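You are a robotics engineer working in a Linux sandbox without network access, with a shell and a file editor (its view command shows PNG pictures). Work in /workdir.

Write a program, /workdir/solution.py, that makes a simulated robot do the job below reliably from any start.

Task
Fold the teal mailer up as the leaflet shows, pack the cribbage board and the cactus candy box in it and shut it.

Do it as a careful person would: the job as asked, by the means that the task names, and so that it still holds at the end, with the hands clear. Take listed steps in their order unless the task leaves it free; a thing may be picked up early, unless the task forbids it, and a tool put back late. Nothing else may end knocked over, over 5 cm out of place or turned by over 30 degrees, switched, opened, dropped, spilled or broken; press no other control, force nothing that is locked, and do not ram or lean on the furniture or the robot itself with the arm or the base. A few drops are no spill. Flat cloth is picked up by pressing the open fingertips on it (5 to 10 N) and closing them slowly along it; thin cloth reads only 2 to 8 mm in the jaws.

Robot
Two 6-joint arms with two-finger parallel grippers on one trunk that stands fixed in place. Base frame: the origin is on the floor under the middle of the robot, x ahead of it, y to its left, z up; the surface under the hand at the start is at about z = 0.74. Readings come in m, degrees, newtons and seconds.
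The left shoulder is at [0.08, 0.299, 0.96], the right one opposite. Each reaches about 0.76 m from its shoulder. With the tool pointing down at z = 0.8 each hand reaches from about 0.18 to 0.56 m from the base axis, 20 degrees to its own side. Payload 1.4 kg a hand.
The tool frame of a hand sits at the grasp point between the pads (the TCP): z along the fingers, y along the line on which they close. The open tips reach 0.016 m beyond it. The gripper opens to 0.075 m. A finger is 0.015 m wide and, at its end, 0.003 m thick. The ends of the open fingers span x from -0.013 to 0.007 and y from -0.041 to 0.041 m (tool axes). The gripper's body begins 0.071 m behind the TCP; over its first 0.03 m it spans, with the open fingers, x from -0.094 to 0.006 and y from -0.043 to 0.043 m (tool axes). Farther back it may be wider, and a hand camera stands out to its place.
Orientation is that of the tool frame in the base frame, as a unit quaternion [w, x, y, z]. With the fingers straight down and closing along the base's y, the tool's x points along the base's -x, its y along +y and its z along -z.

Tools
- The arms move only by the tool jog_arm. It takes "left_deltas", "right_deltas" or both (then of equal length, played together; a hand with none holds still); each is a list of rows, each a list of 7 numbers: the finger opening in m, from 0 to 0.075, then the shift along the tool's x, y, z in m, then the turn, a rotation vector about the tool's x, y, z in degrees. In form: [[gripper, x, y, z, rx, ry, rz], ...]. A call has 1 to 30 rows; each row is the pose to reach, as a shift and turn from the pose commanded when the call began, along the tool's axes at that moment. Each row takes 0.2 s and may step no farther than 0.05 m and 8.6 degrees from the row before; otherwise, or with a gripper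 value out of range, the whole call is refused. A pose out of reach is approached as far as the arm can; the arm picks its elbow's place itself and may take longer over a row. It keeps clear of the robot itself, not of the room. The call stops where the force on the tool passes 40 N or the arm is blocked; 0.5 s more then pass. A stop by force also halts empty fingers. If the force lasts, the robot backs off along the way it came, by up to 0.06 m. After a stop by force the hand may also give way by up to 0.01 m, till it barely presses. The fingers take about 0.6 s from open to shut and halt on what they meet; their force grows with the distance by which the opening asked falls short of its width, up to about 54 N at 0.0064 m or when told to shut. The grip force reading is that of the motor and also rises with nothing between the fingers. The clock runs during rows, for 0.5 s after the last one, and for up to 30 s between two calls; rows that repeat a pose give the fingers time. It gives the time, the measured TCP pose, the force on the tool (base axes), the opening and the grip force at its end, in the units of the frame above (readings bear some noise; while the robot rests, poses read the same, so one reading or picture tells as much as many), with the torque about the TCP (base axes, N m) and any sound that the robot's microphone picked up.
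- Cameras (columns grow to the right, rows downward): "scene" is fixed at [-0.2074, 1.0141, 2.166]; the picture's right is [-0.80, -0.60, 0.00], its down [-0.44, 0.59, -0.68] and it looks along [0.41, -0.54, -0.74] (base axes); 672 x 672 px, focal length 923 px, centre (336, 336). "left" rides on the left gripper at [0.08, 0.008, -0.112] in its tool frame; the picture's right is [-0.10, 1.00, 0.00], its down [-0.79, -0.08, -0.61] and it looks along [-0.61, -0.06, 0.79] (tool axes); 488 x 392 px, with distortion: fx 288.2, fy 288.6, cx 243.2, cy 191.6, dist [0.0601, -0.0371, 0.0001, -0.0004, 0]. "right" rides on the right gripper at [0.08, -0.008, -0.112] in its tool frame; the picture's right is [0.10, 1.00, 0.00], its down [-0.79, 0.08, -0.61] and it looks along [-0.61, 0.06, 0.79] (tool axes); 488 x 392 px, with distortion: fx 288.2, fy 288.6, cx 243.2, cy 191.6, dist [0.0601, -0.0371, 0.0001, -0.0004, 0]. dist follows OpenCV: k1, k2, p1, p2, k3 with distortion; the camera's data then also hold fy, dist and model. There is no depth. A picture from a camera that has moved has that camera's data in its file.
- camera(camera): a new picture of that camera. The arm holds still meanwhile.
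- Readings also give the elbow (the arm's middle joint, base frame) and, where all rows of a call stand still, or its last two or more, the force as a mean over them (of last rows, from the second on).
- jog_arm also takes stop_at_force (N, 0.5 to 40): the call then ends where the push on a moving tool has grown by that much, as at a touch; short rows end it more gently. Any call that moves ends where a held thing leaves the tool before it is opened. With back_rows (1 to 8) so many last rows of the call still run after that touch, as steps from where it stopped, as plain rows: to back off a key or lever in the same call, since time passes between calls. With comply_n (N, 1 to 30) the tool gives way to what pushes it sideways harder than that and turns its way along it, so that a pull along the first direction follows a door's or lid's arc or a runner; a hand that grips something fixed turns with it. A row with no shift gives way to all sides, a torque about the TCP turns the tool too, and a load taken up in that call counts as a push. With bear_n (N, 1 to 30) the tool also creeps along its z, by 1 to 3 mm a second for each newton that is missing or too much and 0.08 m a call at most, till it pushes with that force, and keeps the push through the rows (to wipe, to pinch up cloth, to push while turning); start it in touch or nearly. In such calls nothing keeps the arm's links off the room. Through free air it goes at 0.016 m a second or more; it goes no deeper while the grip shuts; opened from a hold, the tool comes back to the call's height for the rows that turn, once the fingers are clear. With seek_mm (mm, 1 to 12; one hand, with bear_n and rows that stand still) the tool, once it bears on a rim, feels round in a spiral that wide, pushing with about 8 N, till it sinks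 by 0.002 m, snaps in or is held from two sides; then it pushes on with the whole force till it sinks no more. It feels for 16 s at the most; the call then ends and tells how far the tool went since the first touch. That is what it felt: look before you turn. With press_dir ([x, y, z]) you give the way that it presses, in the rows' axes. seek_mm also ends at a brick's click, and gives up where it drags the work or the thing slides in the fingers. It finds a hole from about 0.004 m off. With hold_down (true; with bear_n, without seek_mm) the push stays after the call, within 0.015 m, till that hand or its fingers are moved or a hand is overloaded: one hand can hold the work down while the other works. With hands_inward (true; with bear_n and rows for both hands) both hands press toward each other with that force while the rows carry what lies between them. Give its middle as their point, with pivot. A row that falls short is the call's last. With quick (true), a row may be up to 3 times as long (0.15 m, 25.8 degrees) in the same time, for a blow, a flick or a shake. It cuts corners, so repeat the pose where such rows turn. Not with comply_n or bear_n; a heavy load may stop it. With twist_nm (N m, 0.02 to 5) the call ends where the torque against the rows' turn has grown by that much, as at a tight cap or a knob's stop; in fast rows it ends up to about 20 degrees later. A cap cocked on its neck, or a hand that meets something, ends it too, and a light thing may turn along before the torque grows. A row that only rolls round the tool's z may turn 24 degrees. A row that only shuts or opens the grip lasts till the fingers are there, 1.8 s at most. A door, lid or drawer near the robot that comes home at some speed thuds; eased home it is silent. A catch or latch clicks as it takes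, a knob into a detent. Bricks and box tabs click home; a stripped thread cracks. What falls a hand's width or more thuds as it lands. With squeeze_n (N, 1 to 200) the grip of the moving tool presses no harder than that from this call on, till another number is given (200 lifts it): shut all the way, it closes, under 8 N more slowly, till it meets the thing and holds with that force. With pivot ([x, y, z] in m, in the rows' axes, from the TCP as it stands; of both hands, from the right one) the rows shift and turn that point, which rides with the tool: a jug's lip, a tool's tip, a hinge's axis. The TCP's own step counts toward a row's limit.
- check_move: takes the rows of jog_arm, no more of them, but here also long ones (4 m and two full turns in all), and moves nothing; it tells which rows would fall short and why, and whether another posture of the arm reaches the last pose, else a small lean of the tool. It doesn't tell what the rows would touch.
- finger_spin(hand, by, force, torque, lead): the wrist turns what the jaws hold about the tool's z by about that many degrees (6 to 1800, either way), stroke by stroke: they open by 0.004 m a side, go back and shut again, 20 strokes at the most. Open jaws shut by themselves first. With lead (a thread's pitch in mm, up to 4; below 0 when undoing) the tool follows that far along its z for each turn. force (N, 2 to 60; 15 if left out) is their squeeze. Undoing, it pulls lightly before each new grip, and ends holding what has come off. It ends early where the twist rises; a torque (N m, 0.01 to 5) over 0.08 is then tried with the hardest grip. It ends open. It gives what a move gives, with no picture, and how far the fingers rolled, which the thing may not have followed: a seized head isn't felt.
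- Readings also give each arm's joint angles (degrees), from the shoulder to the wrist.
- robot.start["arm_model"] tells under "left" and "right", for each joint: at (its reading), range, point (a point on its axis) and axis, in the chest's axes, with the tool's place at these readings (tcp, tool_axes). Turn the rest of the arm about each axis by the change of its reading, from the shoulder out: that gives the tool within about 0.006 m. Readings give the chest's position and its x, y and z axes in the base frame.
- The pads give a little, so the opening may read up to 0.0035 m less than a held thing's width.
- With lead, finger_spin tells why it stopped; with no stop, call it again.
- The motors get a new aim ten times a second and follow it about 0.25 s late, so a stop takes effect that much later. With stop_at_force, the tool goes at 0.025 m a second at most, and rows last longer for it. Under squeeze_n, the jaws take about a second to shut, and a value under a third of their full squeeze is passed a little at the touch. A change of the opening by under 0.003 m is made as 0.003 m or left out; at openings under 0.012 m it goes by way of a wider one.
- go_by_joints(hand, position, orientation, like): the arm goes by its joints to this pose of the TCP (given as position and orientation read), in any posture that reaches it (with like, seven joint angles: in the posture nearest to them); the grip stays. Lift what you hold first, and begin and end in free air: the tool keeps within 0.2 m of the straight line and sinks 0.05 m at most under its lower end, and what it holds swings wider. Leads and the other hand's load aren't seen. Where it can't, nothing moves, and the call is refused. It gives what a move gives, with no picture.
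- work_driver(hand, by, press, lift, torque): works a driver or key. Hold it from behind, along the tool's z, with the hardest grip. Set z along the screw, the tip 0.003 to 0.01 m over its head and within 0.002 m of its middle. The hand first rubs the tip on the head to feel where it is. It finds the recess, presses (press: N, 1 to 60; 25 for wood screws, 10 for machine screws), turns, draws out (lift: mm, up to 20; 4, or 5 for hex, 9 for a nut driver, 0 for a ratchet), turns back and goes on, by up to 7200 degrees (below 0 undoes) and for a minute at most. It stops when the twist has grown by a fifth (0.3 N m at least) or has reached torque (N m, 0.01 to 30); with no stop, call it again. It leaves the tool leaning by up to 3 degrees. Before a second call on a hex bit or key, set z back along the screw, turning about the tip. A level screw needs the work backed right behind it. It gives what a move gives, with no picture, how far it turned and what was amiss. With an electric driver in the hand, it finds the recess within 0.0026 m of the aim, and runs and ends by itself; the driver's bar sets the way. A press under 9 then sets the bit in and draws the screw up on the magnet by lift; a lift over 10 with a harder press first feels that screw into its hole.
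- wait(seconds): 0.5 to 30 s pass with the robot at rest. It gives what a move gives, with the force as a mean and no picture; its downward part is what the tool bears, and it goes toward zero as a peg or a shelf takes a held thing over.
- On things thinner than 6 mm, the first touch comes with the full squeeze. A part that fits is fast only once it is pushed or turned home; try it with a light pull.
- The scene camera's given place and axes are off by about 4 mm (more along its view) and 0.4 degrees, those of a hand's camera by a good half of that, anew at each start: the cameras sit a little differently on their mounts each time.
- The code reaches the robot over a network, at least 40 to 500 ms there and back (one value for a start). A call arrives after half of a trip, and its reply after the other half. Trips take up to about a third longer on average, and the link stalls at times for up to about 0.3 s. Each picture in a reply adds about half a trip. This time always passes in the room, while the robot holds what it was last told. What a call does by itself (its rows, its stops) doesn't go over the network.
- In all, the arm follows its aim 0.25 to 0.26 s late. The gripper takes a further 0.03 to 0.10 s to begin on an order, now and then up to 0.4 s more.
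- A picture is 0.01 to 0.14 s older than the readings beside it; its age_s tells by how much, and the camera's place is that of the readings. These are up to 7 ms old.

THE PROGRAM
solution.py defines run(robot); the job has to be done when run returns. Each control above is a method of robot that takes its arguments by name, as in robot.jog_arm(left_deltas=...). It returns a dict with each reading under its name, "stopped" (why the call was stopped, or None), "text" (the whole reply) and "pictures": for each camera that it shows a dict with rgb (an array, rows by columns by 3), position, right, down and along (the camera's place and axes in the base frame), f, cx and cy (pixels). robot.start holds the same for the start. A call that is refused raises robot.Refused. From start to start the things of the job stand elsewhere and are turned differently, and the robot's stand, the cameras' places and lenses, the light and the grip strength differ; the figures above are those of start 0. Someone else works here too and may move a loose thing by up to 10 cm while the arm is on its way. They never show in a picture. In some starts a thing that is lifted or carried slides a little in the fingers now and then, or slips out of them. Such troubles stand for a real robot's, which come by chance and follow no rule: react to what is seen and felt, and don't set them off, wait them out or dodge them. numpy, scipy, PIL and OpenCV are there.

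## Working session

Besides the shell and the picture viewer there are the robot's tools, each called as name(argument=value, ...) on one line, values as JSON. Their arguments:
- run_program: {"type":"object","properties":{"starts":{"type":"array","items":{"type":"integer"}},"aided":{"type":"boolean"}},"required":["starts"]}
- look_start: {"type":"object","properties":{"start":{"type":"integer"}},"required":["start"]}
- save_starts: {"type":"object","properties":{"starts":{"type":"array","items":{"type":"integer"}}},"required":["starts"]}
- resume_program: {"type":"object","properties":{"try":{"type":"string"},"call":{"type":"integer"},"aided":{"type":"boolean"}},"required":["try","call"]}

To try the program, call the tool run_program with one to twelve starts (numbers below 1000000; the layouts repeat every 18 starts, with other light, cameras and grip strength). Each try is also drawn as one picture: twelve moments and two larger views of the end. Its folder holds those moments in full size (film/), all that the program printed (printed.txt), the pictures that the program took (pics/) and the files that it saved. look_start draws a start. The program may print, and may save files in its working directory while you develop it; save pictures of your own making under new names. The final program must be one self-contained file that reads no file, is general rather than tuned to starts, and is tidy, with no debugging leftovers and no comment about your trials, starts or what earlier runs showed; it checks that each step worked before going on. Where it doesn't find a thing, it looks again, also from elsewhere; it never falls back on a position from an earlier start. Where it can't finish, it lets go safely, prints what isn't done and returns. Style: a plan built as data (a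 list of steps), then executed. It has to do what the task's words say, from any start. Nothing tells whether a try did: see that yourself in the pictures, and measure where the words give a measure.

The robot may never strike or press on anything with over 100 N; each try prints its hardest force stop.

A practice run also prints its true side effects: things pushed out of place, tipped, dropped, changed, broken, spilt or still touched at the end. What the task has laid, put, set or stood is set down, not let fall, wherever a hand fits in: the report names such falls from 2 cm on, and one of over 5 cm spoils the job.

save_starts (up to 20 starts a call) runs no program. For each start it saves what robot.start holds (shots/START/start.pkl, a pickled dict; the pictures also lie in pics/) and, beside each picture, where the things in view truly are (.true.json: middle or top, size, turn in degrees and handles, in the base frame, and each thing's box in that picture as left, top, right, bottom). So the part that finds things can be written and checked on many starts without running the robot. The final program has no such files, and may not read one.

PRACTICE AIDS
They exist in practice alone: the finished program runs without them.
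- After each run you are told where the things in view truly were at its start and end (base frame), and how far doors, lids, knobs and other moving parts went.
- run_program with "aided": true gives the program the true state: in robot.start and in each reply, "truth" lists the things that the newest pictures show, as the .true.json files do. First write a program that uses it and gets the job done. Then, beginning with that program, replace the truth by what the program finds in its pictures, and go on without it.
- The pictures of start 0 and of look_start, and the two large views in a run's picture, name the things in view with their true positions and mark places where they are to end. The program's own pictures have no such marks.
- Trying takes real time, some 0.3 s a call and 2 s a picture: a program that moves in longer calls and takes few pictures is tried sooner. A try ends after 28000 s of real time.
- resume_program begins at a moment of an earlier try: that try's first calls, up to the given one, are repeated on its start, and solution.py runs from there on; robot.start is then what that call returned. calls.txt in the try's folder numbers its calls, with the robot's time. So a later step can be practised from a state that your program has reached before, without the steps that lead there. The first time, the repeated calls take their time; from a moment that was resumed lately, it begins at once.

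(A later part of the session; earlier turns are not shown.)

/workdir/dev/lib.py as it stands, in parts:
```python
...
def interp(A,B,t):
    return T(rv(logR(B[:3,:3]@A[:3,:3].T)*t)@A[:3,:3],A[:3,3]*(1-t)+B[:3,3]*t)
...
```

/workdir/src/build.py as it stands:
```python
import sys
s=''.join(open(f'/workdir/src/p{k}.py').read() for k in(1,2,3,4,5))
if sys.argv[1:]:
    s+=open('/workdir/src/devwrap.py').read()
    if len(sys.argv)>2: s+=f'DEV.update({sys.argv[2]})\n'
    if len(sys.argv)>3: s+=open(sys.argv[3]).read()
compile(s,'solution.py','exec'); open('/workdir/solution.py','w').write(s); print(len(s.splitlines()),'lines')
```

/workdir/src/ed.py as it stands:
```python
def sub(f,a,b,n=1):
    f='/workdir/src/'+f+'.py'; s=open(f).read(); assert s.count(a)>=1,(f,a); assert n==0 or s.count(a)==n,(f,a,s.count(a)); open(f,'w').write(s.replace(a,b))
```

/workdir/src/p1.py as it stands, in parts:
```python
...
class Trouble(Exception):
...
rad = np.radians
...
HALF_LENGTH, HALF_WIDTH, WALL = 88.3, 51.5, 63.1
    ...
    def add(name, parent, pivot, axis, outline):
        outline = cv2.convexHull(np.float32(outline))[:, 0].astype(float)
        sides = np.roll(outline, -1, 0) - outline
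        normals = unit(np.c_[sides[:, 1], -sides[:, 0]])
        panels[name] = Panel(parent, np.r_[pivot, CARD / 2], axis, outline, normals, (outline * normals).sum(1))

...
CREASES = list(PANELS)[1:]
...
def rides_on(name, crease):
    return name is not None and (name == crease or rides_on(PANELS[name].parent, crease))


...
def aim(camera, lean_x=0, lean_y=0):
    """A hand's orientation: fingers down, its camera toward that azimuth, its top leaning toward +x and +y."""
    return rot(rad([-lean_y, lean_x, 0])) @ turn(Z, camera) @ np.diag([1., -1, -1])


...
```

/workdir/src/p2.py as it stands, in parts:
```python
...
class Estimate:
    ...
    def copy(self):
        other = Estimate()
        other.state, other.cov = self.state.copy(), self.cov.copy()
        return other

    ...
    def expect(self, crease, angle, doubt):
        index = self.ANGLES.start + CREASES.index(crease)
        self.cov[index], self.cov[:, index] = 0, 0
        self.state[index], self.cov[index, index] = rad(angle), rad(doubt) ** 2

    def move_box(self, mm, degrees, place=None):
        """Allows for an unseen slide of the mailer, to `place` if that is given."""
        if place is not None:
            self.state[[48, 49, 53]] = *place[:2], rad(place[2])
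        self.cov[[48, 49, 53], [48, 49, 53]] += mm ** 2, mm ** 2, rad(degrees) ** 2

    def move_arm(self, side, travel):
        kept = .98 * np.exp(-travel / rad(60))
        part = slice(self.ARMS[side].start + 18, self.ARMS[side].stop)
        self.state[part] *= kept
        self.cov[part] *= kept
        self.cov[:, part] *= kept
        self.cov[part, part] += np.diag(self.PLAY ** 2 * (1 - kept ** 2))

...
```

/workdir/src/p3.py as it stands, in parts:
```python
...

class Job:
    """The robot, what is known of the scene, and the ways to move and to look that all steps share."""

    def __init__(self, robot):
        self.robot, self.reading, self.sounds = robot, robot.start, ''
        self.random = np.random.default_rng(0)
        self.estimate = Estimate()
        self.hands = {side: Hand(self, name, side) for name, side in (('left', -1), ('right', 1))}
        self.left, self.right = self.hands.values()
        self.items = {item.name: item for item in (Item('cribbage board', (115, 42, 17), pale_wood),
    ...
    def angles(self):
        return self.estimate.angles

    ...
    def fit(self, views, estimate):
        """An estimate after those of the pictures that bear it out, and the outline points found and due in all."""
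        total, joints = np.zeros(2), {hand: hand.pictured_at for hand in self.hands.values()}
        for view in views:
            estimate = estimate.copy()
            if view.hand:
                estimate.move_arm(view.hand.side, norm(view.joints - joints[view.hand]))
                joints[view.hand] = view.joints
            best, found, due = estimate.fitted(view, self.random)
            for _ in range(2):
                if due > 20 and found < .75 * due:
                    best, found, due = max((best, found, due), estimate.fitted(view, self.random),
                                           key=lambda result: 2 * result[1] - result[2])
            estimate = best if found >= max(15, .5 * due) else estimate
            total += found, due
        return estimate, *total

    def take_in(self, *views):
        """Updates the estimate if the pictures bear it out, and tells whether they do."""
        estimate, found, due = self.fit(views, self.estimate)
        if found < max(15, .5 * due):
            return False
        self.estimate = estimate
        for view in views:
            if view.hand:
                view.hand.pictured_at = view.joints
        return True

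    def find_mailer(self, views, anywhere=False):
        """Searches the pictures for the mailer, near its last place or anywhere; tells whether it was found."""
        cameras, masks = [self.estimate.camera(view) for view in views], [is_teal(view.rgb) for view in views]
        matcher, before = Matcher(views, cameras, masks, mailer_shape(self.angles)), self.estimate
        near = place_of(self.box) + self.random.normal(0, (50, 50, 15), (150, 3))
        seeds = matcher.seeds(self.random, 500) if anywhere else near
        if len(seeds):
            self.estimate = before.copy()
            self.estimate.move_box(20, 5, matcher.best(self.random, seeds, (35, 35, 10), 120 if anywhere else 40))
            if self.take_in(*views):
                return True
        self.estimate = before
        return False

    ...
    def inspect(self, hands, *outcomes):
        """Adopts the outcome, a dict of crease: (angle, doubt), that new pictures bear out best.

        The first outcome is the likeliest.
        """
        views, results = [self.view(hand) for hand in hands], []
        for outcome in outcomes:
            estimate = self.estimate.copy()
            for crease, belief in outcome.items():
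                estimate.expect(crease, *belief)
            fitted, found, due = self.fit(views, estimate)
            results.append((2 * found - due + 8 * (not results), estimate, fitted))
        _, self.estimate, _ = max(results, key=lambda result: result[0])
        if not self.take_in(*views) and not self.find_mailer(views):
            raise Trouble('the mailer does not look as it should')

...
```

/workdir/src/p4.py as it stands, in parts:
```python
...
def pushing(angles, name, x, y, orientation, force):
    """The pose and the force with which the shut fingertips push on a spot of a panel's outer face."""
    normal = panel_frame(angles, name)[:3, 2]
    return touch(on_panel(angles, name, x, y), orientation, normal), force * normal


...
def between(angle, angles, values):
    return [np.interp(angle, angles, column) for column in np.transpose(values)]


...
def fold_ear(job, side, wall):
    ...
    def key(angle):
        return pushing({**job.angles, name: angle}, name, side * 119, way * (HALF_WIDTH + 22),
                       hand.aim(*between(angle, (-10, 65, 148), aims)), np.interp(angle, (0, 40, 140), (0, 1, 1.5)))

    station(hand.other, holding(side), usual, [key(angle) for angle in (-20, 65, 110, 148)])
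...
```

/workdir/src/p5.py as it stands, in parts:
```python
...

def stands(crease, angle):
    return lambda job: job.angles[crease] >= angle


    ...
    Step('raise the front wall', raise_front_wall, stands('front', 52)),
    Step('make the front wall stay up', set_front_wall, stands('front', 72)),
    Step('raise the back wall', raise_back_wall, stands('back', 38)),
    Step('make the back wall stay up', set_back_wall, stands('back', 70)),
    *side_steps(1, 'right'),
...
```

View /workdir/pics/m.png

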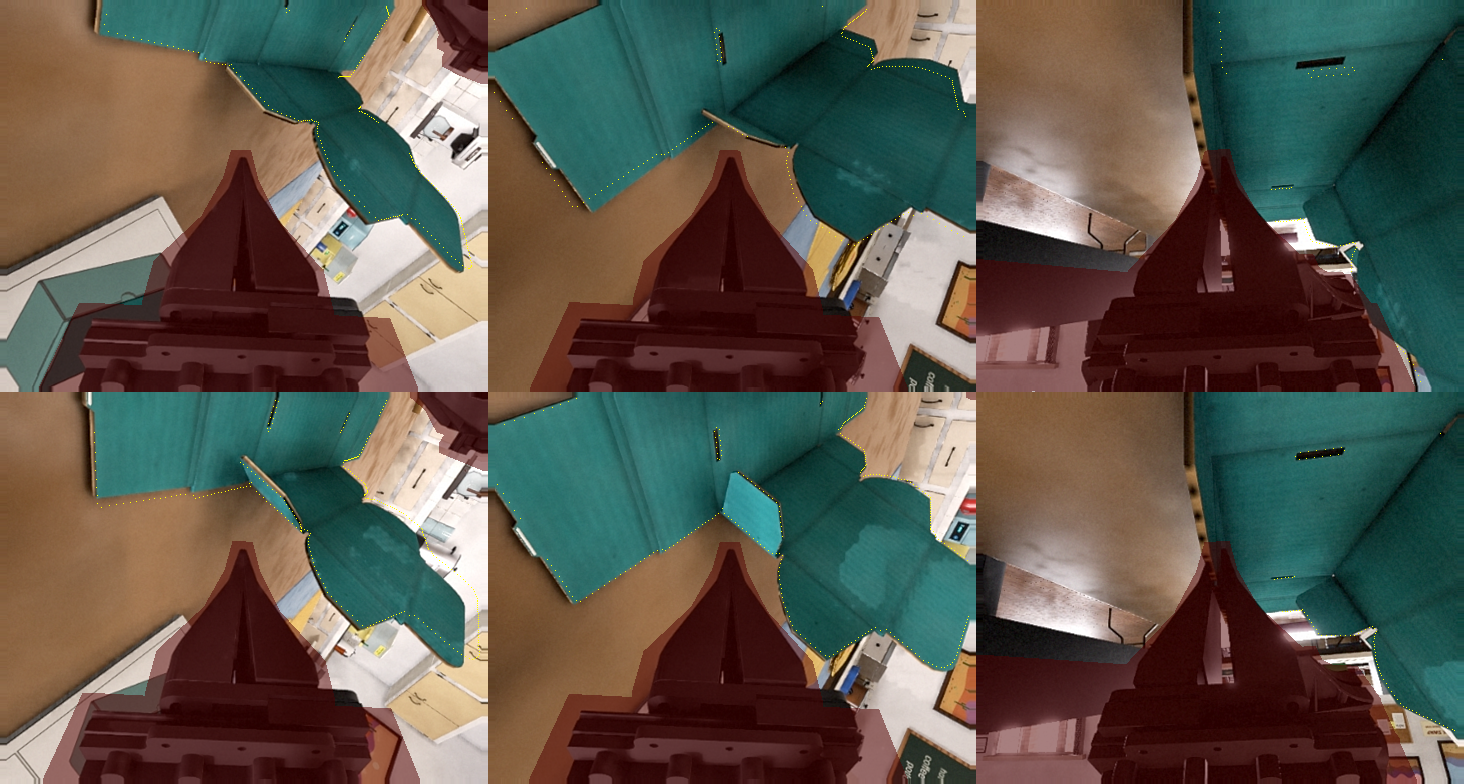

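```bash
cd /workdir && grep -h -E "(behind|[lr][fb]e(40|100|148)) " runs/0[5-8]*/printed.txt runs/0[5-8]*/log.txt 2>/dev/null | cut -c1-200 | head -50
```

```text
behind |l[-117.7 70.6 14.7] e[0.1 -1.4 -3.9] F[0 -1 -0] |M[7 3 2] -0 t0 bw=79 fw=90 lbe=1 lfe=-1 liw=1 llw=1 lwt=1 rbe=-1 rfe=-1
lbe40 |l[-119.3 44.1 23.9] e[-2.6 4.5 1.2] F[-2 2 -1] |M[6 3 4] -0 t2 bw=85 fw=92 lbe=21 lfe=-1 liw=1 llw=1 lwt=1 rbe=-1 rfe=-1
lbe100 |l[-87.8 23.0 24.4] e[-0.8 4.6 1.6] F[-1 1 0] |M[6 3 2] -0 t0 bw=79 fw=90 lbe=97 lfe=-1 liw=1 llw=1 lwt=1 rbe=-1 rfe=-1
lbe148 |l[-64.2 41.3 27.1] e[-0.2 5.8 3.2] F[-0 0 -0] |M[6 3 1] -0 t0 bw=68 fw=90 lbe=145 lfe=-1 llw=1 lwt=1 rbe=-1 rfe=-1
behind |l[-110.7 -77.1 15.7] e[0.0 -7.6 -6.2] F[-0 -1 1] |M[6 3 1] -0 t0 bw=68 fw=90 lbe=85 lfe=-1 liw=1 lwt=1 rbe=-1 rfe=-1
lfe40 |l[-113.4 -40.3 22.8] e[3.2 -9.2 1.0] F[-0 -3 1] |M[7 4 1] -1 t0 bw=68 fw=90 lbe=85 lfe=22 liw=1 lwt=1 rbe=-1 rfe=-1
lfe100 |l[-87.8 -21.9 20.7] e[-1.0 -6.8 0.2] F[-1 -1 1] |M[7 4 1] -1 t0 bw=68 fw=90 lbe=85 lfe=95 liw=1 llw=1 lwt=1 rbe=-1 rfe=-1
lfe148 |l[-58.6 -27.5 23.9] e[0.4 -2.3 1.5] F[-1 -0 -0] |M[7 4 1] -1 t0 bw=68 fw=90 lbe=85 lfe=152 liw=1 lwt=1 rbe=-1 rfe=-1
behind |l[-77.2 84.2 31.3] e[-3.3 -1.4 -5.2] F[0 1 -1] |M[2 -0 2] -1 t0 bw=68 fw=90 lbe=85 lfe=90 llw=1 lwt=1 rbe=-1 rfe=-1
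behind |r[114.6 80.2 15.7] e[-1.9 0.9 -0.6] F[0 1 1] bw=68 fw=90 lbe=85 lfe=90 lwt=1 rbe=-1 rfe=-1 rlw=1
rbe40 |r[117.4 48.9 24.8] e[3.4 1.3 -2.8] F[2 3 -1] |M[0 -1 3] -0 t2 bw=78 fw=93 lbe=85 lfe=90 liw=1 lwt=1 rbe=22 rfe=-1 rlw=1
rbe100 |r[87.9 27.5 24.9] e[2.1 -0.2 -2.0] F[1 1 -2] bw=79 fw=90 lbe=85 lfe=90 lwt=1 rbe=92 rfe=-1 rlw=1
rbe148 |r[63.5 38.4 24.9] e[2.7 2.6 0.6] F[-0 -1 0] bw=71 fw=90 lbe=85 lfe=90 lwt=1 rbe=139 rfe=-1 rlw=1
behind |r[110.4 -71.5 21.9] e[-0.4 -1.9 -0.0] F[-0 -1 1] |M[-4 -2 2] -0 t0 bw=78 fw=90 lbe=85 lfe=90 liw=1 llw=1 rbe=82 rfe=-1
rfe40 |r[116.0 -37.1 18.8] e[-0.7 -6.0 -3.1] F[-0 -2 -0] |M[-5 3 2] 1 t0 bw=78 fw=89 lbe=85 lfe=90 liw=1 llw=1 rbe=82 rfe=21
rfe100 |r[90.2 -18.7 18.0] e[3.3 -3.3 -2.8] F[3 -2 -0] |M[-5 3 2] 1 t0 bw=78 fw=89 lbe=85 lfe=90 liw=1 llw=1 rbe=82 rfe=88
rfe148 |r[62.0 -24.8 20.3] e[2.9 0.6 -2.3] F[2 0 0] |M[-5 3 2] 1 t0 bw=78 fw=89 lbe=85 lfe=90 liw=1 rbe=82 rfe=147
behind |r[117.0 74.7 22.2] e[0.5 -1.6 2.5] F[1 -0 1] fw=90
rbe40 |r[115.5 49.1 21.0] e[1.5 6.4 -4.2] F[1 2 -1] rbe=24
rbe100 |r[86.3 30.6 22.6] e[0.5 4.0 -3.3] F[1 1 -1] rbe=94
rbe148 |r[60.6 42.2 23.5] e[-0.2 6.2 -1.0] F[0 -0 -0] bw=70 rbe=147
behind |r[110.5 -67.3 21.5] e[-0.3 2.2 -0.4] F[-0 -1 1] 
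rfe40 |r[113.5 -40.2 22.9] e[-3.1 -9.1 1.0] F[-1 -3 1] |M[-4 -0 2] 1 t0 rfe=23
rfe100 |r[86.7 -17.7 20.6] e[-0.1 -2.6 0.2] F[1 -1 -0] |M[-4 1 2] 1 t0 rfe=97
rfe148 |r[58.2 -27.1 24.7] e[-0.9 -1.9 2.2] F[0 -0 0] |M[-4 1 1] 1 t0 rfe=151
behind |l[-110.0 74.2 27.1] e[6.1 2.0 4.0] F[-0 1 -0] |M[2 -10 1] 1 t0 rbe=89
lbe40 |l[-110.8 44.9 23.4] e[3.2 6.8 1.7] F[-1 2 -1] |M[1 -10 1] 1 t0 lbe=28
lbe100 |l[-83.7 24.7 23.9] e[2.1 2.3 3.4] F[-2 1 -1] |M[1 -10 1] 1 t0 lbe=104
lbe148 |l[-65.3 36.3 27.9] e[-3.1 4.3 7.1] F[-1 1 -1] |M[2 -10 1] 1 t0 lbe=152
behind |l[-104.7 -66.5 25.1] e[6.1 2.8 3.1] F[-1 -1 0] |M[2 10 3] -1 t1 
lfe40 |l[-109.2 -41.7 21.9] e[7.4 -10.9 0.3] F[0 -4 -0] |M[2 10 2] -1 t1 lfe=22
lfe100 |l[-85.7 -17.2 24.6] e[1.2 -2.4 4.5] F[-3 -1 1] |M[2 11 2] -1 t1 lfe=103
lfe148 |l[-57.1 -26.5 29.6] e[1.9 -1.5 7.4] F[0 -0 -0] |M[2 10 2] -1 t1 lfe=156
behind |l[-109.1 72.1 118.7] e[3.4 -0.1 -4.7] F[0 -1 -1] |M[-9 18 4] -1 t3 
behind |l[-116.1 72.7 118.5] e[-3.6 0.6 -5.0] F[-2 1 -1] |M[-41 52 13] -6 t12 l=-4 llw=-8 rbe=89
behind |l[-110.6 71.7 115.7] e[1.9 -0.4 -7.7] F[-0 1 -0] |M[1 10 3] -1 t1 
behind |l[-113.1 78.0 124.5] e[1.2 3.8 -0.5] F[-1 1 0] |M[3 7 2] -1 t0 rbe=89 rfe=89
behind |r[114.9 76.3 123.3] e[0.6 2.1 -1.7] F[1 2 1] lfe=89
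behind |l[-24.2 77.6 200.4] e[2.6 2.9 -0.5] F[-1 -0 -0] bw=89 fw=90 lbe=89 liw=93 llw=91 low=90 lwt=86 rbe=89 riw=93 rlw=90 row=90 rwt=86
```

```bash
cd /workdir && python3 - <<'E'
exec(open('src/ed.py').read())
sub('p2','''    def move_arm(self, side, travel):''','''    def shaken(self):
        """A copy that allows for the small slides and bends which any touch may bring."""
        other, up = self.copy(), [crease for crease, angle in self.angles.items() if angle > 20]
        other.move_box(3, 1.5)
        doubts = [6 if crease in up else 3 if any(rides_on(crease, wall) for wall in up) else .2 for crease in CREASES]
        other.cov[self.ANGLES, self.ANGLES] += np.diag(rad(doubts) ** 2)
        return other

    def move_arm(self, side, travel):''')
sub('p3','''        estimate, found, due = self.fit(views, self.estimate)
        if found < max(15, .5 * due):
''','''        estimate, found, due = plain = self.fit(views, self.estimate)
        if found < .8 * due:
            estimate, found, due = max(plain, self.fit(views, self.estimate.shaken()), key=merit)
        if found < max(15, .5 * due):
''')
sub('p3','''            best, found, due = estimate.fitted(view, self.random)
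            for _ in range(2):
                if due > 20 and found < .75 * due:
                    best, found, due = max((best, found, due), estimate.fitted(view, self.random),
                                           key=lambda result: 2 * result[1] - result[2])
''','''            best, found, due = first = estimate.fitted(view, self.random)
            if due > 20 and found < .75 * due:
                best, found, due = max(first, *(estimate.fitted(view, self.random) for _ in range(2)), key=merit)
''')
sub('p3','''            estimate = self.estimate.copy()
            for crease, belief in outcome.items():
                estimate.expect(crease, *belief)
            fitted, found, due = self.fit(views, estimate)
            results.append((2 * found - due + 8 * (not results), estimate, fitted))
        _, self.estimate, _ = max(results, key=lambda result: result[0])
''','''            estimate = self.estimate.shaken()
            for crease, belief in outcome.items():
                estimate.expect(crease, *belief)
            results.append((merit(self.fit(views, estimate)) + 8 * (not results), estimate))
        _, self.estimate = max(results, key=lambda result: result[0])
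''')
sub('p3','''class Job:
''','''def merit(fit):
    _, found, due = fit
    return 2 * found - due


class Job:
''')
sub('p3','''            self.estimate = before.copy()
''','''            self.estimate = before.shaken()
''')
sub('p5','''def stands(crease, angle):
    return lambda job: job.angles[crease] >= angle
''','''def stands(crease, angle, slack=0):
    """The test that a crease has got to an angle and has since not sunk below it by more than `slack`."""
    def test(job):
        if job.angles[crease] >= angle:
            job.done.add((crease, angle))
        return (crease, angle) in job.done and job.angles[crease] >= angle - slack

    return test
''')
sub('p5',"stands('front', 72)","stands('front', 72, 14)")
sub('p5',"stands('back', 70)","stands('back', 70, 14)")
sub('p4',"""        return pushing({**job.angles, name: angle}, name, side * 119, way * (HALF_WIDTH + 22),
                       hand.aim(*between(angle, (-10, 65, 148), aims)), np.interp(angle, (0, 40, 140), (0, 1, 1.5)))
""","""        force = np.interp(angle, (0, 25, 50, 85), (0, 3, 3, 1.5))
        return pushing({**job.angles, name: angle}, name, side * 122, way * (HALF_WIDTH + 22),
                       hand.aim(*between(angle, (-10, 65, 148), aims)), force)
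""")
E
python3 src/build.py dev "stop='pack the crib',halt=1"
```

```text
2255 lines
```

resume_program(try="097_start11", call=186, aided=true)

```text
start 11: the program ran to its end; ended at 521 s after 101 calls; force stops 1, the hardest at 40 N; side effects: prize box left back ear is still touched; prize box right inner is still touched; picture: runs/098_start11/film.png
truly, at the start (base frame, m): teal mailer middle [0.408, 0.015, 0.741], turned -99.0 degrees; cribbage board middle [0.529, 0.264, 0.748], turned 51.0 degrees; teal mailer inside top [0.412, 0.014, 0.743], turned -99.0 degrees; cactus candy box middle [0.23, -0.163, 0.749], turned 91.0 degrees; teal mailer right front ear middle [0.31, -0.079, 0.741], turned to -0.0 degrees (shut 90.0, open 0.0); teal mailer right outer wall middle [0.389, -0.104, 0.741], turned to -0.0 degrees (shut 90.0, open 0.0); teal mailer right wall top middle [0.383, -0.138, 0.741], turned to -0.0 degrees (shut 90.0, open 0.0); teal mailer right inner wall middle [0.378, -0.172, 0.741], turned to -0.0 degrees (shut 90.0, open 0.0); teal mailer front wall middle [0.326, 0.028, 0.741], turned to 0.0 degrees (shut 90.0, open 0.0); teal mailer right back ear middle [0.471, -0.104, 0.741], turned to 0.0 degrees (shut 90.0, open 0.0); teal mailer back wall middle [0.49, 0.001, 0.741], turned to -0.0 degrees (shut 90.0, open 0.0); teal mailer left front ear middle [0.344, 0.134, 0.741], turned to -0.0 degrees (shut 90.0, open 0.0); teal mailer right lid wing middle [0.554, -0.11, 0.741], turned to 0.0 degrees (shut 90.0, open 0.0); teal mailer left outer wall middle [0.427, 0.133, 0.741], turned to -0.0 degrees (shut 90.0, open 0.0); teal mailer lid middle [0.57, -0.011, 0.741], turned to -0.0 degrees (shut 90.0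, open 0.0); teal mailer left back ear middle [0.505, 0.108, 0.741], turned to 0.0 degrees (shut 90.0, open 0.0)
truly, at the end (base frame, m): teal mailer middle [0.377, 0.04, 0.741], turned -87.0 degrees; cribbage board middle [0.325, 0.404, 0.748], turned 30.0 degrees; cactus candy box middle [0.327, -0.413, 0.749], turned 0.0 degrees; teal mailer left back ear middle [0.424, 0.15, 0.772], turned to -5.3 degrees (shut 90.0, open 0.0); teal mailer right inner wall middle [0.381, -0.04, 0.804], turned to 62.0 degrees (shut 90.0, open 0.0); teal mailer right wall top middle [0.383, -0.073, 0.802], turned to 54.5 degrees (shut 90.0, open 0.0); teal mailer right front ear middle [0.347, -0.035, 0.772], turned to 122.6 degrees (shut 90.0, open 0.0); teal mailer left lid wing middle [0.422, 0.143, 0.854], turned to 1.1 degrees (shut 90.0, open 0.0); teal mailer right lid wing middle [0.427, -0.057, 0.854], turned to 17.6 degrees (shut 90.0, open 0.0); teal mailer right outer wall middle [0.383, -0.062, 0.77], turned to 65.6 degrees (shut 90.0, open 0.0); teal mailer left outer wall middle [0.37, 0.16, 0.742], turned to 0.7 degrees (shut 90.0, open 0.0); teal mailer left wall top middle [0.368, 0.194, 0.742], turned to 1.2 degrees (shut 90.0, open 0.0); teal mailer lid middle [0.428, 0.043, 0.854], turned to -0.5 degrees (shut 90.0, open 0.0); teal mailer back wall middle [0.428, 0.043, 0.773], turned to 90.2 degrees (shut 90.0, open 0.0); teal mailer front wall middle [0.324, 0.037, 0.773], turned to 87.6 degrees (shut 90.0, open 0.0); teal mailer left inner wall middle [0.366, 0.228, 0.744], turned to 0.7 degrees (shut 90.0, open 0.0)
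truly, parts that move: teal mailer right front ear turns from 90 (shut) to 0 (open) degrees: -0 at the start, -5.4 to 155 on the way, 122.6 at the end; teal mailer right outer wall turns from 90 (shut) to 0 (open) degrees: -0 at the start, -0.1 to 90.4 on the way, 65.6 at the end; teal mailer right wall top turns from 90 (shut) to 0 (open) degrees: -0 at the start, -0 to 89.3 on the way, 54.5 at the end; teal mailer right inner wall turns from 90 (shut) to 0 (open) degrees: -0 at the start, -0.1 to 110.8 on the way, 62 at the end; teal mailer front wall turns from 90 (shut) to 0 (open) degrees: 0 at the start, 0 to 138.6 on the way, 87.6 at the end; teal mailer right back ear turns from 90 (shut) to 0 (open) degrees: 0 at the start, -1.1 to 147.2 on the way, 86.5 at the end; teal mailer back wall turns from 90 (shut) to 0 (open) degrees: -0 at the start, -0 to 135.1 on the way, 90.2 at the end; teal mailer left front ear turns from 90 (shut) to 0 (open) degrees: -0 at the start, -5.4 to -0 on the way, -1 at the end
stopped
box[371 47 -90] err[-6 7 -3] fr=84(88) ba=89 lfe=-3 lbe=1(-5) rfe=90(124) rbe=87 ro=45(66) rt=45(54) ri=45(62) rw=17
```

```bash
cd /workdir && cat runs/098_start11/log.txt | cut -c1-200; sed -n 147,209p dev/ops.py
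```

```text
resumed at 186 mismatch 0.5
# fold the right back ear in
== fold the right back ear in | call 186 t=329 real=0 cpu=1 | box[375 21 -91] err[4 6 0] fr=80 ba=78
  188 take_hold:1502 |l[-89 -65 86] e[2 1 -1] F[-0 1 -0] g30.2/0 M[371 15 -91 0] fr=82 ba=78
  189 LOOK l 130/157 l[-1 1 -0] box[375 20 -91] err[4 5 0] fr=80 ba=78
  190 take_hold:1504 |l[-85 -64 74] e[-2 -0 -1] F[-0 0 -0] g30.2/0 
  191 take_hold:1505 |l[-53 -54 34] e[1 3 1] F[-1 -1 0] g30.2/0 
  192 take_hold:1506 |l[-53 -53 35] e[2 4 2] F[-0 -0 0] g2.5/53 M[375 15 -91 0] 
    place [350 -40 -98] usual (350, -40, -98) strain 0.00
  193 carry:1523 |l[0 -67 35] e[1 1 2] F[0 -1 1] g2.5/52 M[349 -43 -97 0] fr=90 ba=74
  194 LOOK l 99/116 l[2 -2 1] box[353 -38 -97] err[4 5 -0] fr=90 ba=74
  195 station:1560 |l[-53 -52 36] e[0 1 2] F[-2 -2 4] g2.5/53 
  196 fold_in:1787 |r[176 86 61] e[0 3 2] F[-0 -1 1] 
  197 LOOK r 255/275 r[-5 -2 1] box[353 -40 -97] err[4 3 -0] fr=90 ba=74
  198 fold_in:1789 |r[121 76 18] e[2 -3 -0] F[0 0 0] 
  199 fold_in:1792 |r[109 33 26] e[-4 -6 -2] F[1 1 -1] ba=77 rbe=52
  200 fold_in:1792 |r[85 27 29] e[-1 0 -1] F[1 0 0] rbe=98
  201 fold_in:1792 |r[57 39 26] e[-1 3 0] F[1 0 -1] ba=67 rbe=147
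  203 fold_in:1794 |r[156 25 72] e[0 3 -1] F[-1 0 1] rbe=86
  206 LOOK rls 421/466 l[1 0 0] r[-1 1 0] box[351 -40 -98] err[3 4 0] fr=90 ba=67 rbe=87
    inspect rbe88>87 421/466 | rbe60>87 421/466 | rbe30>45 380/449 | rbe0>-1 369/464
  207 rest:1200 |r[274 -24 190] e[-2 -0 -0] F[-0 -0 -0] 
# fold the right front ear in
== fold the right front ear in | call 207 t=375 real=46 cpu=7 | box[351 -40 -98] err[3 4 0] fr=90 ba=67 rbe=87
    place [381 -32 -77] usual (360, -30, -78) strain 0.00
  208 carry:1522 |l[-52 -52 37] e[1 1 2] F[-1 -0 1] g2.5/53 
  209 carry:1523 |l[-41 -39 38] e[2 1 3] F[-1 1 0] g2.5/53 M[376 -37 -78 0] 
  210 LOOK l 84/95 l[-1 2 -1] box[379 -34 -78] err[3 3 0] fr=90 ba=67 rbe=87
  211 station:1560 |l[-54 -51 36] e[1 0 2] F[1 1 6] g2.5/53 
  212 fold_in:1787 |r[129 -103 80] e[3 -0 -2] F[0 -0 1] 
  213 LOOK r 116/122 r[4 -3 -1] box[379 -32 -78] err[3 4 -1] fr=88 ba=67 rbe=87
  214 fold_in:1789 |r[111 -68 23] e[-3 3 1] F[0 -0 1] 
  215 fold_in:1792 |r[112 -25 26] e[-5 -2 4] F[0 -3 1] M[380 -33 -75 0] rfe=42
  216 fold_in:1792 |r[88 -15 23] e[1 -2 2] F[0 -2 -0] rfe=95
  217 fold_in:1792 |r[57 -26 25] e[0 -2 2] F[-0 -0 0] rfe=155
  219 fold_in:1794 |r[137 -28 85] e[0 -1 2] F[-0 0 -0] rfe=91
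  222 LOOK rls 367/397 l[2 -3 1] r[-1 -8 0] box[383 -29 -76] err[4 4 -0] fr=88 ba=67 rfe=90 rbe=87
    inspect rfe88>90 367/397 | rfe60>90 367/396 | rfe30>30 350/404 | rfe0>-2 375/444
  223 rest:1200 |r[252 -154 187] e[1 2 -3] F[-0 -0 -0] 
# roll the right side wall over
== roll the right side wall over | call 223 t=409 real=85 cpu=11 | box[383 -29 -76] err[4 4 -0] fr=88 ba=67 rfe=90 rbe=87
    place [350 20 -90] usual (350, 20, -90) strain 0.00
  224 carry:1522 |l[-51 -53 38] e[1 1 2] F[1 1 3] g2.5/53 
  225 carry:1523 |l[-115 -61 37] e[5 -1 2] F[0 1 0] g2.5/53 M[342 9 -91 0] 
  226 LOOK l 75/98 l[-4 2 -1] box[346 15 -91] err[4 6 -0] fr=90 ba=67 rfe=90 rbe=87
  227 let_go:1535 |l[-54 -56 34] e[2 -4 -1] F[1 -0 -1] g30.5/0 fr=83
  228 let_go:1537 |l[-90 -54 94] e[4 -3 1] F[0 -0 -0] g30.5/0 
  229 LOOK l 112/131 l[-1 0 0] box[346 14 -91] err[4 5 -0] fr=83 ba=67 rfe=90 rbe=87
  230 rest:1200 |l[-296 -62 190] e[-1 1 -1] F[1 -0 -1] g30.5/0 
  231 take_hold:1502 |l[-142 79 96] e[-1 1 5] F[0 -1 0] g30.5/0 
  232 LOOK l 130/133 l[-2 2 -2] box[346 13 -91] err[4 4 -0] fr=83 ba=67 rfe=90 rbe=87
  233 take_hold:1504 |l[-134 73 78] e[-0 -1 -1] F[-1 0 -0] g30.5/0 
  234 take_hold:1505 |l[-110 61 37] e[-1 -1 -0] F[-0 -1 -0] g30.5/0 
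  235 take_hold:1506 |l[-109 60 36] e[0 -2 -1] F[-1 0 2] g2.2/53 ba=73
    place [375 50 -90] usual (375, 50, -90) strain 0.00
  236 carry:1523 |l[-145 74 38] e[3 -4 -1] F[0 2 1] g2.2/53 M[368 36 -85 1] ba=88 lbe=-5
  237 LOOK l 59/59 l[-3 9 1] box[375 42 -85] err[7 6 -0] fr=83 ba=90 lbe=1(-5) rfe=90 rbe=87
  238 station:1560 |l[-111 57 38] e[1 -4 -2] F[-0 -1 5] g2.2/53 
  239 roll_side:1867 |r[248 -4 66] e[-0 4 3] F[-1 -2 -0] 
  240 LOOK r 189/219 r[2 5 -5] box[373 41 -85] err[5 5 -0] fr=83 ba=87 lbe=1(-5) rfe=90 rbe=87
  241 roll_side:1869 |l[-115 59 42] e[2 -2 5] F[-1 -1 4] g2.2/53 |r[237 -13 22] e[1 -5 -0] F[-1 -1 1] M[373 36 -83 8] lo=3 lt=5
  242 roll_side:1870 |r[195 -9 5] e[-0 -1 -2] F[0 2 -1] 
  243 roll_side:1871 |l[-110 59 37] e[2 -2 -3] F[1 -1 3] g2.2/53 M[374 35 -83 2] lt=1 ro=11 rt=6 ri=5
  244 roll_side:1874 |r[77 -5 107] e[1 -3 0] F[1 1 0] M[363 41 -91 2] lbe=1 rbe=90 ro=90
  245 roll_side:1877 |r[68 -5 108] e[-2 -2 3] F[1 0 2] g49.8/0 M[359 44 -93 2] rt=13 ri=11
  246 roll_side:1878 |r[47 1 76] e[-0 5 4] F[2 -0 3] g49.8/1 M[362 43 -91 2] rt=69
  247 roll_side:1880 |r[51 6 58] e[11 13 5] F[5 -1 4] g50.4/3 M[366 42 -89 1] rt=89 ri=24 rw=8
  248 roll_side:1880 |r[55 16 43] e[15 21 10] F[5 -1 4] g50.4/3 M[377 40 -82 1] lbe=-7 ri=46 rw=35
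  249 roll_side:1880 |r[42 -1 21] e[3 2 1] F[2 -0 2] g50.1/2 ri=50 rw=18
  250 roll_side:1883 |r[76 -5 18] e[2 -2 -2] F[-0 1 -0] g33.9/1 ri=65
    ! {'stopped': 'stopped in row 6 (right hand): the held thing left the tool; the commanded pose is now the measured one', 'stopped in row 6 (right hand)': 'the held thing left the tool; the command
  252 roll_side:1883 |r[82 -7 19] e[1 -4 -1] F[0 1 -1] g17.4/5 M[374 42 -84 0] rt=75 ri=96
    ! {'stopped': 'stopped in row 3 (right hand): the held thing left the tool; the commanded pose is now the measured one', 'stopped in row 3 (right hand)': 'the held thing left the tool; the command
  254 roll_side:1883 |r[85 -6 19] e[1 -3 -1] F[-0 0 -2] g11.8/3 rt=69 ri=108
    ! {'stopped': 'stopped in row 2 (right hand): the held thing left the tool; the commanded pose is now the measured one', 'stopped in row 2 (right hand)': 'the held thing left the tool; the command
    ! {'stopped': 'stopped in row 1 (right hand): the held thing left the tool; the commanded pose is now the measured one', 'stopped in row 1 (right hand)': 'the held thing left the tool; the command
  257 roll_side:1884 |r[86 -6 19] e[2 -3 -1] F[2 -1 -0] g9.2/5 ri=111
  258 roll_side:1885 |r[87 -1 18] e[2 2 6] F[2 -3 1] g9.5/6 M[379 41 -83 0] rt=72 ri=108
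  259 roll_side:1887 |r[80 5 19] e[-4 8 7] F[1 1 -0] g25.5/0 rt=70
  260 roll_side:1888 |r[78 2 87] e[-7 5 -0] F[1 -0 -1] g25.5/0 M[372 45 -88 0] lbe=-1 rfe=88 rbe=87 ro=52 rt=50 ri=64
  261 roll_side:1893 |r[77 0 87] e[-7 0 2] F[0 0 0] 
  262 roll_side:1894 |r[83 0 68] e[-1 0 -0] F[1 -0 2] 
  263 roll_side:1895 |r[84 -1 65] e[-0 -1 -3] F[-0 -1 10] 
  264 roll_side:1896 |r[84 1 98] e[1 1 -2] F[0 0 -1] rfe=82 ro=48
  265 rest:1200 |r[347 -112 188] e[3 -1 -2] F[-0 -0 -0] 
  267 LOOK rl 92/143 l[5 -9 0] r[11 13 2] box[376 50 -88] err[5 5 1] fr=84 ba=89 lfe=-2 rfe=90(82) rbe=87 ro=90(48) rt=87(51) ri=92(64) rw=1(18)
    inspect fr89>85 ba89>89 90/155
# roll the right side wall over
== roll the right side wall over | call 267 t=484 real=157 cpu=16 | box[376 50 -88] err[5 5 1] fr=84 ba=89 lfe=-2 rfe=90(82) rbe=87 ro=90(48) rt=87(51) ri=92(64) rw=1(18)
    place [375 50 -90] usual (375, 50, -90) strain 0.00
  268 carry:1522 |l[-107 54 40] e[-0 2 -0] F[0 -1 -1] g2.2/53 
  269 carry:1523 |l[-105 55 40] e[-0 -0 -0] F[-1 -0 1] g2.2/53 M[369 44 -90 0] 
  270 LOOK l 51/53 l[-2 3 -0] box[373 48 -90] err[4 4 0] fr=84 ba=90 rfe=90(82) rbe=87 ro=90(48) rt=87(51) ri=92(64) rw=1(18)
  271 station:1560 |l[-109 55 39] e[-1 -0 -2] F[-1 -1 6] g2.2/53 
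  272 roll_side:1867 |r[248 -2 64] e[-1 6 2] F[-0 -0 1] 
  273 LOOK r 114/175 r[-1 4 2] box[371 47 -90] err[3 3 -0] fr=84 ba=89 lfe=-3 rfe=90(82) rbe=87 ro=80(48) rt=89(51) ri=92(64) rw=17
  274 roll_side:1869 |l[-112 58 43] e[1 2 5] F[-0 -2 4] g2.2/53 |r[235 -12 22] e[-1 -4 -0] F[1 1 0] M[371 42 -89 8] lt=4
  275 roll_side:1870 |r[197 -10 3] e[2 -2 -3] F[0 1 -1] 
  276 roll_side:1871 |l[-108 57 38] e[-0 2 -2] F[-1 0 6] g2.2/53 M[371 41 -89 2] lt=1
  277 roll_side:1874 |r[75 -3 109] e[-2 -2 3] F[-1 2 0] 
  278 roll_side:1877 |r[69 -5 105] e[-2 -2 0] F[1 -1 2] g50.4/0 
  279 roll_side:1878 |r[37 9 92] e[-9 12 20] F[0 -2 5] g50.4/0 M[374 40 -88 1] lbe=-4 rfe=113 ro=60 rt=54
  280 roll_side:1880 |r[30 12 81] e[-11 18 28] F[3 -3 10] g50.4/0 rfe=122 ro=62
  281 roll_side:1880 |r[28 15 72] e[-11 20 39] F[3 -5 16] g50.4/0 fr=85
  282 roll_side:1880 |r[27 17 66] e[-12 20 46] F[3 -7 20] g50.7/0 rfe=126
  283 roll_side:1883 |r[59 18 66] e[-15 21 46] F[2 -6 18] g34.2/1 rfe=139 ro=66
  284 roll_side:1883 |r[65 18 65] e[-17 21 45] F[3 -8 22] g17.9/0 fr=89 rfe=146
  285 roll_side:1883 |r[68 17 60] e[-16 20 40] F[4 -10 28] g13.2/1 rfe=151 ro=69
  286 roll_side:1884 |r[68 18 59] e[-16 21 39] F[4 -9 28] g10.4/1 fr=92 rfe=155
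    ! {'stopped': 'stopped in row 9 (right hand): the force on the tool passed its limit at 40 N (the readings are from after the stop); the commanded pose is now the measured one', 'stopped in row 9 
  287 roll_side:1885 |r[66 25 68] e[0 0 0] F[2 -0 2] g10.1/0 M[377 40 -87 0] fr=88 rfe=124 ro=66
  TROUBLE a move was stopped: stopped in row 9 (right hand): the force on the tool passed its limit at 40 N (the readings are from after the stop); the commanded pose is now the measured one
def nudge(b,h):
    s=sgn(h); o=mir((255,-58,8),s)
    def P(a): ang=dict(bw=a); nz=frames(ang)['bw'][:3,2]; return b.Q(at(ang,'bw',s*72,51.5+48),o,corner(o,nz))
    b.go(**{h:[b.Q((s*170,40,80),o),b.Q((s*150,95,55),o),P(55)]}); b.go(**{h:P(90),'F'+h[0]:(0,-.7,0)},v=.008,hold=2); b.show('nudge',[h])
    b.go(**{h:[P(60),b.Q((s*170,90,60),o)],'F'+h[0]:(0,0,0)},v=.015); b.show('off',[])
def flap_under(b,h,y=-8):
    s=sgn(h); g=other(h); k=h[0]; Q=b.Q; o=(270,s*52,0); cc=corner(o,(0,0,-1)); G=b.des[g]; b.at[h]=np.zeros(3)
    b.go(**{h:Q((s*250,y,60),o,cc),'g'+k:0}); b.look(h)
    b.go(**{g:rolled(b,G,-s*7),'F'+g[0]:(0,0,0),h:Q((s*238,y,20),o,cc)},w=3); b.show('tilt',[g])
    b.go(**{h:[Q((s*235,y,4),o,cc),Q((s*197,y,4),o,cc)]},v=.015); b.show('under',[h],cc); b.cam(h)
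    b.go(**{g:G,'F'+g[0]:(0,0,-5)},w=3); b.show('down',[g])
def flap_up(b,h,y=-8):
    s=sgn(h); k=h[0]; Q=b.Q
    for part in([(15,3),(30,6)],[(45,9),(60,10)],[(75,10),(90,12)]):
        Ps=[];Fs=[]
        for w,e in part:
            ang={k+'ow':w,k+'wt':e,k+'iw':e}; t=np.clip((w-30)/60,0,1); o=(270,s*(52-17*t),-28*t)
            p,c,nz=contact(ang,k+'iw',(s*219.5,y),(-s,0),o,25); Ps.append(Q(p,o,c)); Fs.append(.8*nz)
        b.go(**{h:Ps,'F'+k:Fs},v=.015); b.show(f'w{w}',[h],c)
    b.cam(h)
def side_roll(b,h,y=-3,ly=-32):
    s=sgn(h); k=h[0]; Q=b.Q; g=50; off=(0,s*(g/2+1.5),0); b.at[h]=A(off)/1000
    def P(psi,lam,r=37):
        ang={k+'ow':90,k+'wt':psi/2,k+'iw':psi/2}; nz=frames(ang)[k+'iw'][:3,2]
        return Q(at(ang,k+'iw',s*(158.1+r),y,-1.5),(270,s*lam,ly),off),nz*1.5
    b.go(**{h:P(30,35)[0],'g'+k:[g/1000]},v=.004,hold=2); b.show('open',[h],off)
    for part in([(50,35),(70,33)],[(90,25)]):
        b.go(**{h:[P(*a)[0] for a in part],'F'+k:[P(*a)[1] for a in part]},v=.01); b.show(f'psi{part[-1][0]}',[h],off)
    b.cam(h); off=(0,-s*g/2,0)
    for z,lam in((40,15),(28,6),(20,0)):
        b.go(**{h:Q((s*90.5,y,z),(270,s*lam,ly),off),'F'+k:(0,0,-1.5)},v=.01); b.show(f'z{z}',[h],off)
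    b.cam(h); b.at[h]=np.zeros(3)
    for gs in((42,34),(26,18),(13,)):
        b.go(**{h:[Q((s*90.5,y,20),(270,0,ly),(0,-s*max(g,10)/2,0)) for g in gs],'g'+k:list(A(gs)/1000),'F'+k:(0,0,0)},v=.003,hold=3); b.show(f'g{gs[-1]}',[h])

def press_ear(b,h,F=7,r=19,o=(180,-32,-22)):
    s=sgn(h); k=h[0]; o=mir(o,s); c=A((0,corner(o,(0,0,-1))[1],0)); b.at[h]=np.zeros(3)
    P=lambda a,dz=0:b.Q(at(dict(b.ang,bw=a),k+'be',s*(85+r),111.7,1.5)+dz*Z,o,c); a=b.ang['bw']
    b.go(**{h:P(a,35),'g'+k:0}); b.look(h); b.go(**{h:P(a,0)},v=.006,hold=0,free=False); b.go(**{'F'+k:(0,0,-3)},hold=1); b.show('on',[h])
    b.go(**{h:P(93),'F'+k:(0,-1,-F)},v=.004,hold=2); b.show('pressed',[h]); b.cam(h)
def eargrip(s,th,d=0): return T(Rx(th-90)@Ry(s*30)@ori(0 if s<0 else 180),at(dict(bw=th),'bw',s*109,51.5+37,1.5)/1000)@T(None,(0,0,-d/1000))
def hold_ear(b,h,Mt,F=5,to=91):
    s=sgn(h); k='g'+h[0]; E=lambda *a:eargrip(s,*a); th=b.ang['bw']; b.at[h]=np.zeros(3)
    b.go(**{h:b.M@E(th,55),k:.03}); b.look(h); b.go(**{h:b.M@E(th)},v=.015); b.show('at',[h]); b.go(**{k:0},hold=3); b.show('grasp',[h])
    M0=b.M; Mt=Mt.copy(); Mt[2,3]=M0[2,3]
    b.go(**{h:[interp(M0,Mt,u)@E(th+(to-th)*u) for u in(.25,.5,.75,1)]},w=4,v=.012); setbox(b,Mt,4,2); b.M0=b.M; b.go(**{'F'+h[0]:(0,0,-F)},hold=0); b.show('moved',[h])
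def side_press(b,h,Fs=(5,10,15,20)):
    s=sgn(h); k=h[0]; o=mir((180,0,-15),s); Q=b.Q; p=here(b,h); x=p[0]
    b.go(**{'g'+k:.026},hold=2); b.go(**{h:T(None,(0,0,.068))@b.des[h]}); b.travel(**{h:Q((x,0,90),o),'g'+k:0}); b.cam(h); b.at[h]=np.zeros(3)
    b.go(**{h:Q((x,0,68),o)},v=.006,free=False); b.show('top',[h])
    for F in Fs: b.go(**{'F'+k:(0,0,-F)},hold=2); b.show(f'F{F}',[h])
    b.go(**{h:Q((x,0,100),o),'F'+k:(0,0,0)}); b.show('off',[h])
def side_lock(b,h,y=-3,ly=-32):
    s=sgn(h); k=h[0]; P=lambda z,l=0:b.Q((s*84.5,y,z),(270,s*l,ly)); b.heard=''; pr=lambda:print('     ',b.ang[k+'wt'],b.ang[k+'iw'])
    b.go(**{'g'+k:.0095},hold=5); b.show('light',[h]); pr()
    b.go(**{h:[P(20,-4),P(16,4),P(12,0)]},v=.003,w=2); b.show('drag',[h]); pr(); x=here(b,h)[0]
    b.go(**{'g'+k:.026},hold=2); b.go(**{h:T(None,(0,0,.075))@b.des[h]}); b.show('free',[h]); pr()
    if 'click' in b.heard: return True
    o=mir((180,0,-20),s); b.travel(**{h:b.Q((x-s*3,0,85),o),'g'+k:0}); b.go(**{h:b.Q((x-s*3,0,68),o)},v=.006,free=False,hold=0)
    b.go(**{'F'+k:(0,0,-10)},hold=2); b.show('press',[h]); pr(); b.go(**{h:b.Q((x,0,100),o),'F'+k:(0,0,0)}); b.show('off',[h]); pr()
    return 'click' in b.heard
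def unear(b,h):
    unhold(b,h); b.go(**{h:T(None,b.M[:3,0]*sgn(h)*.04)@b.des[h]})
```

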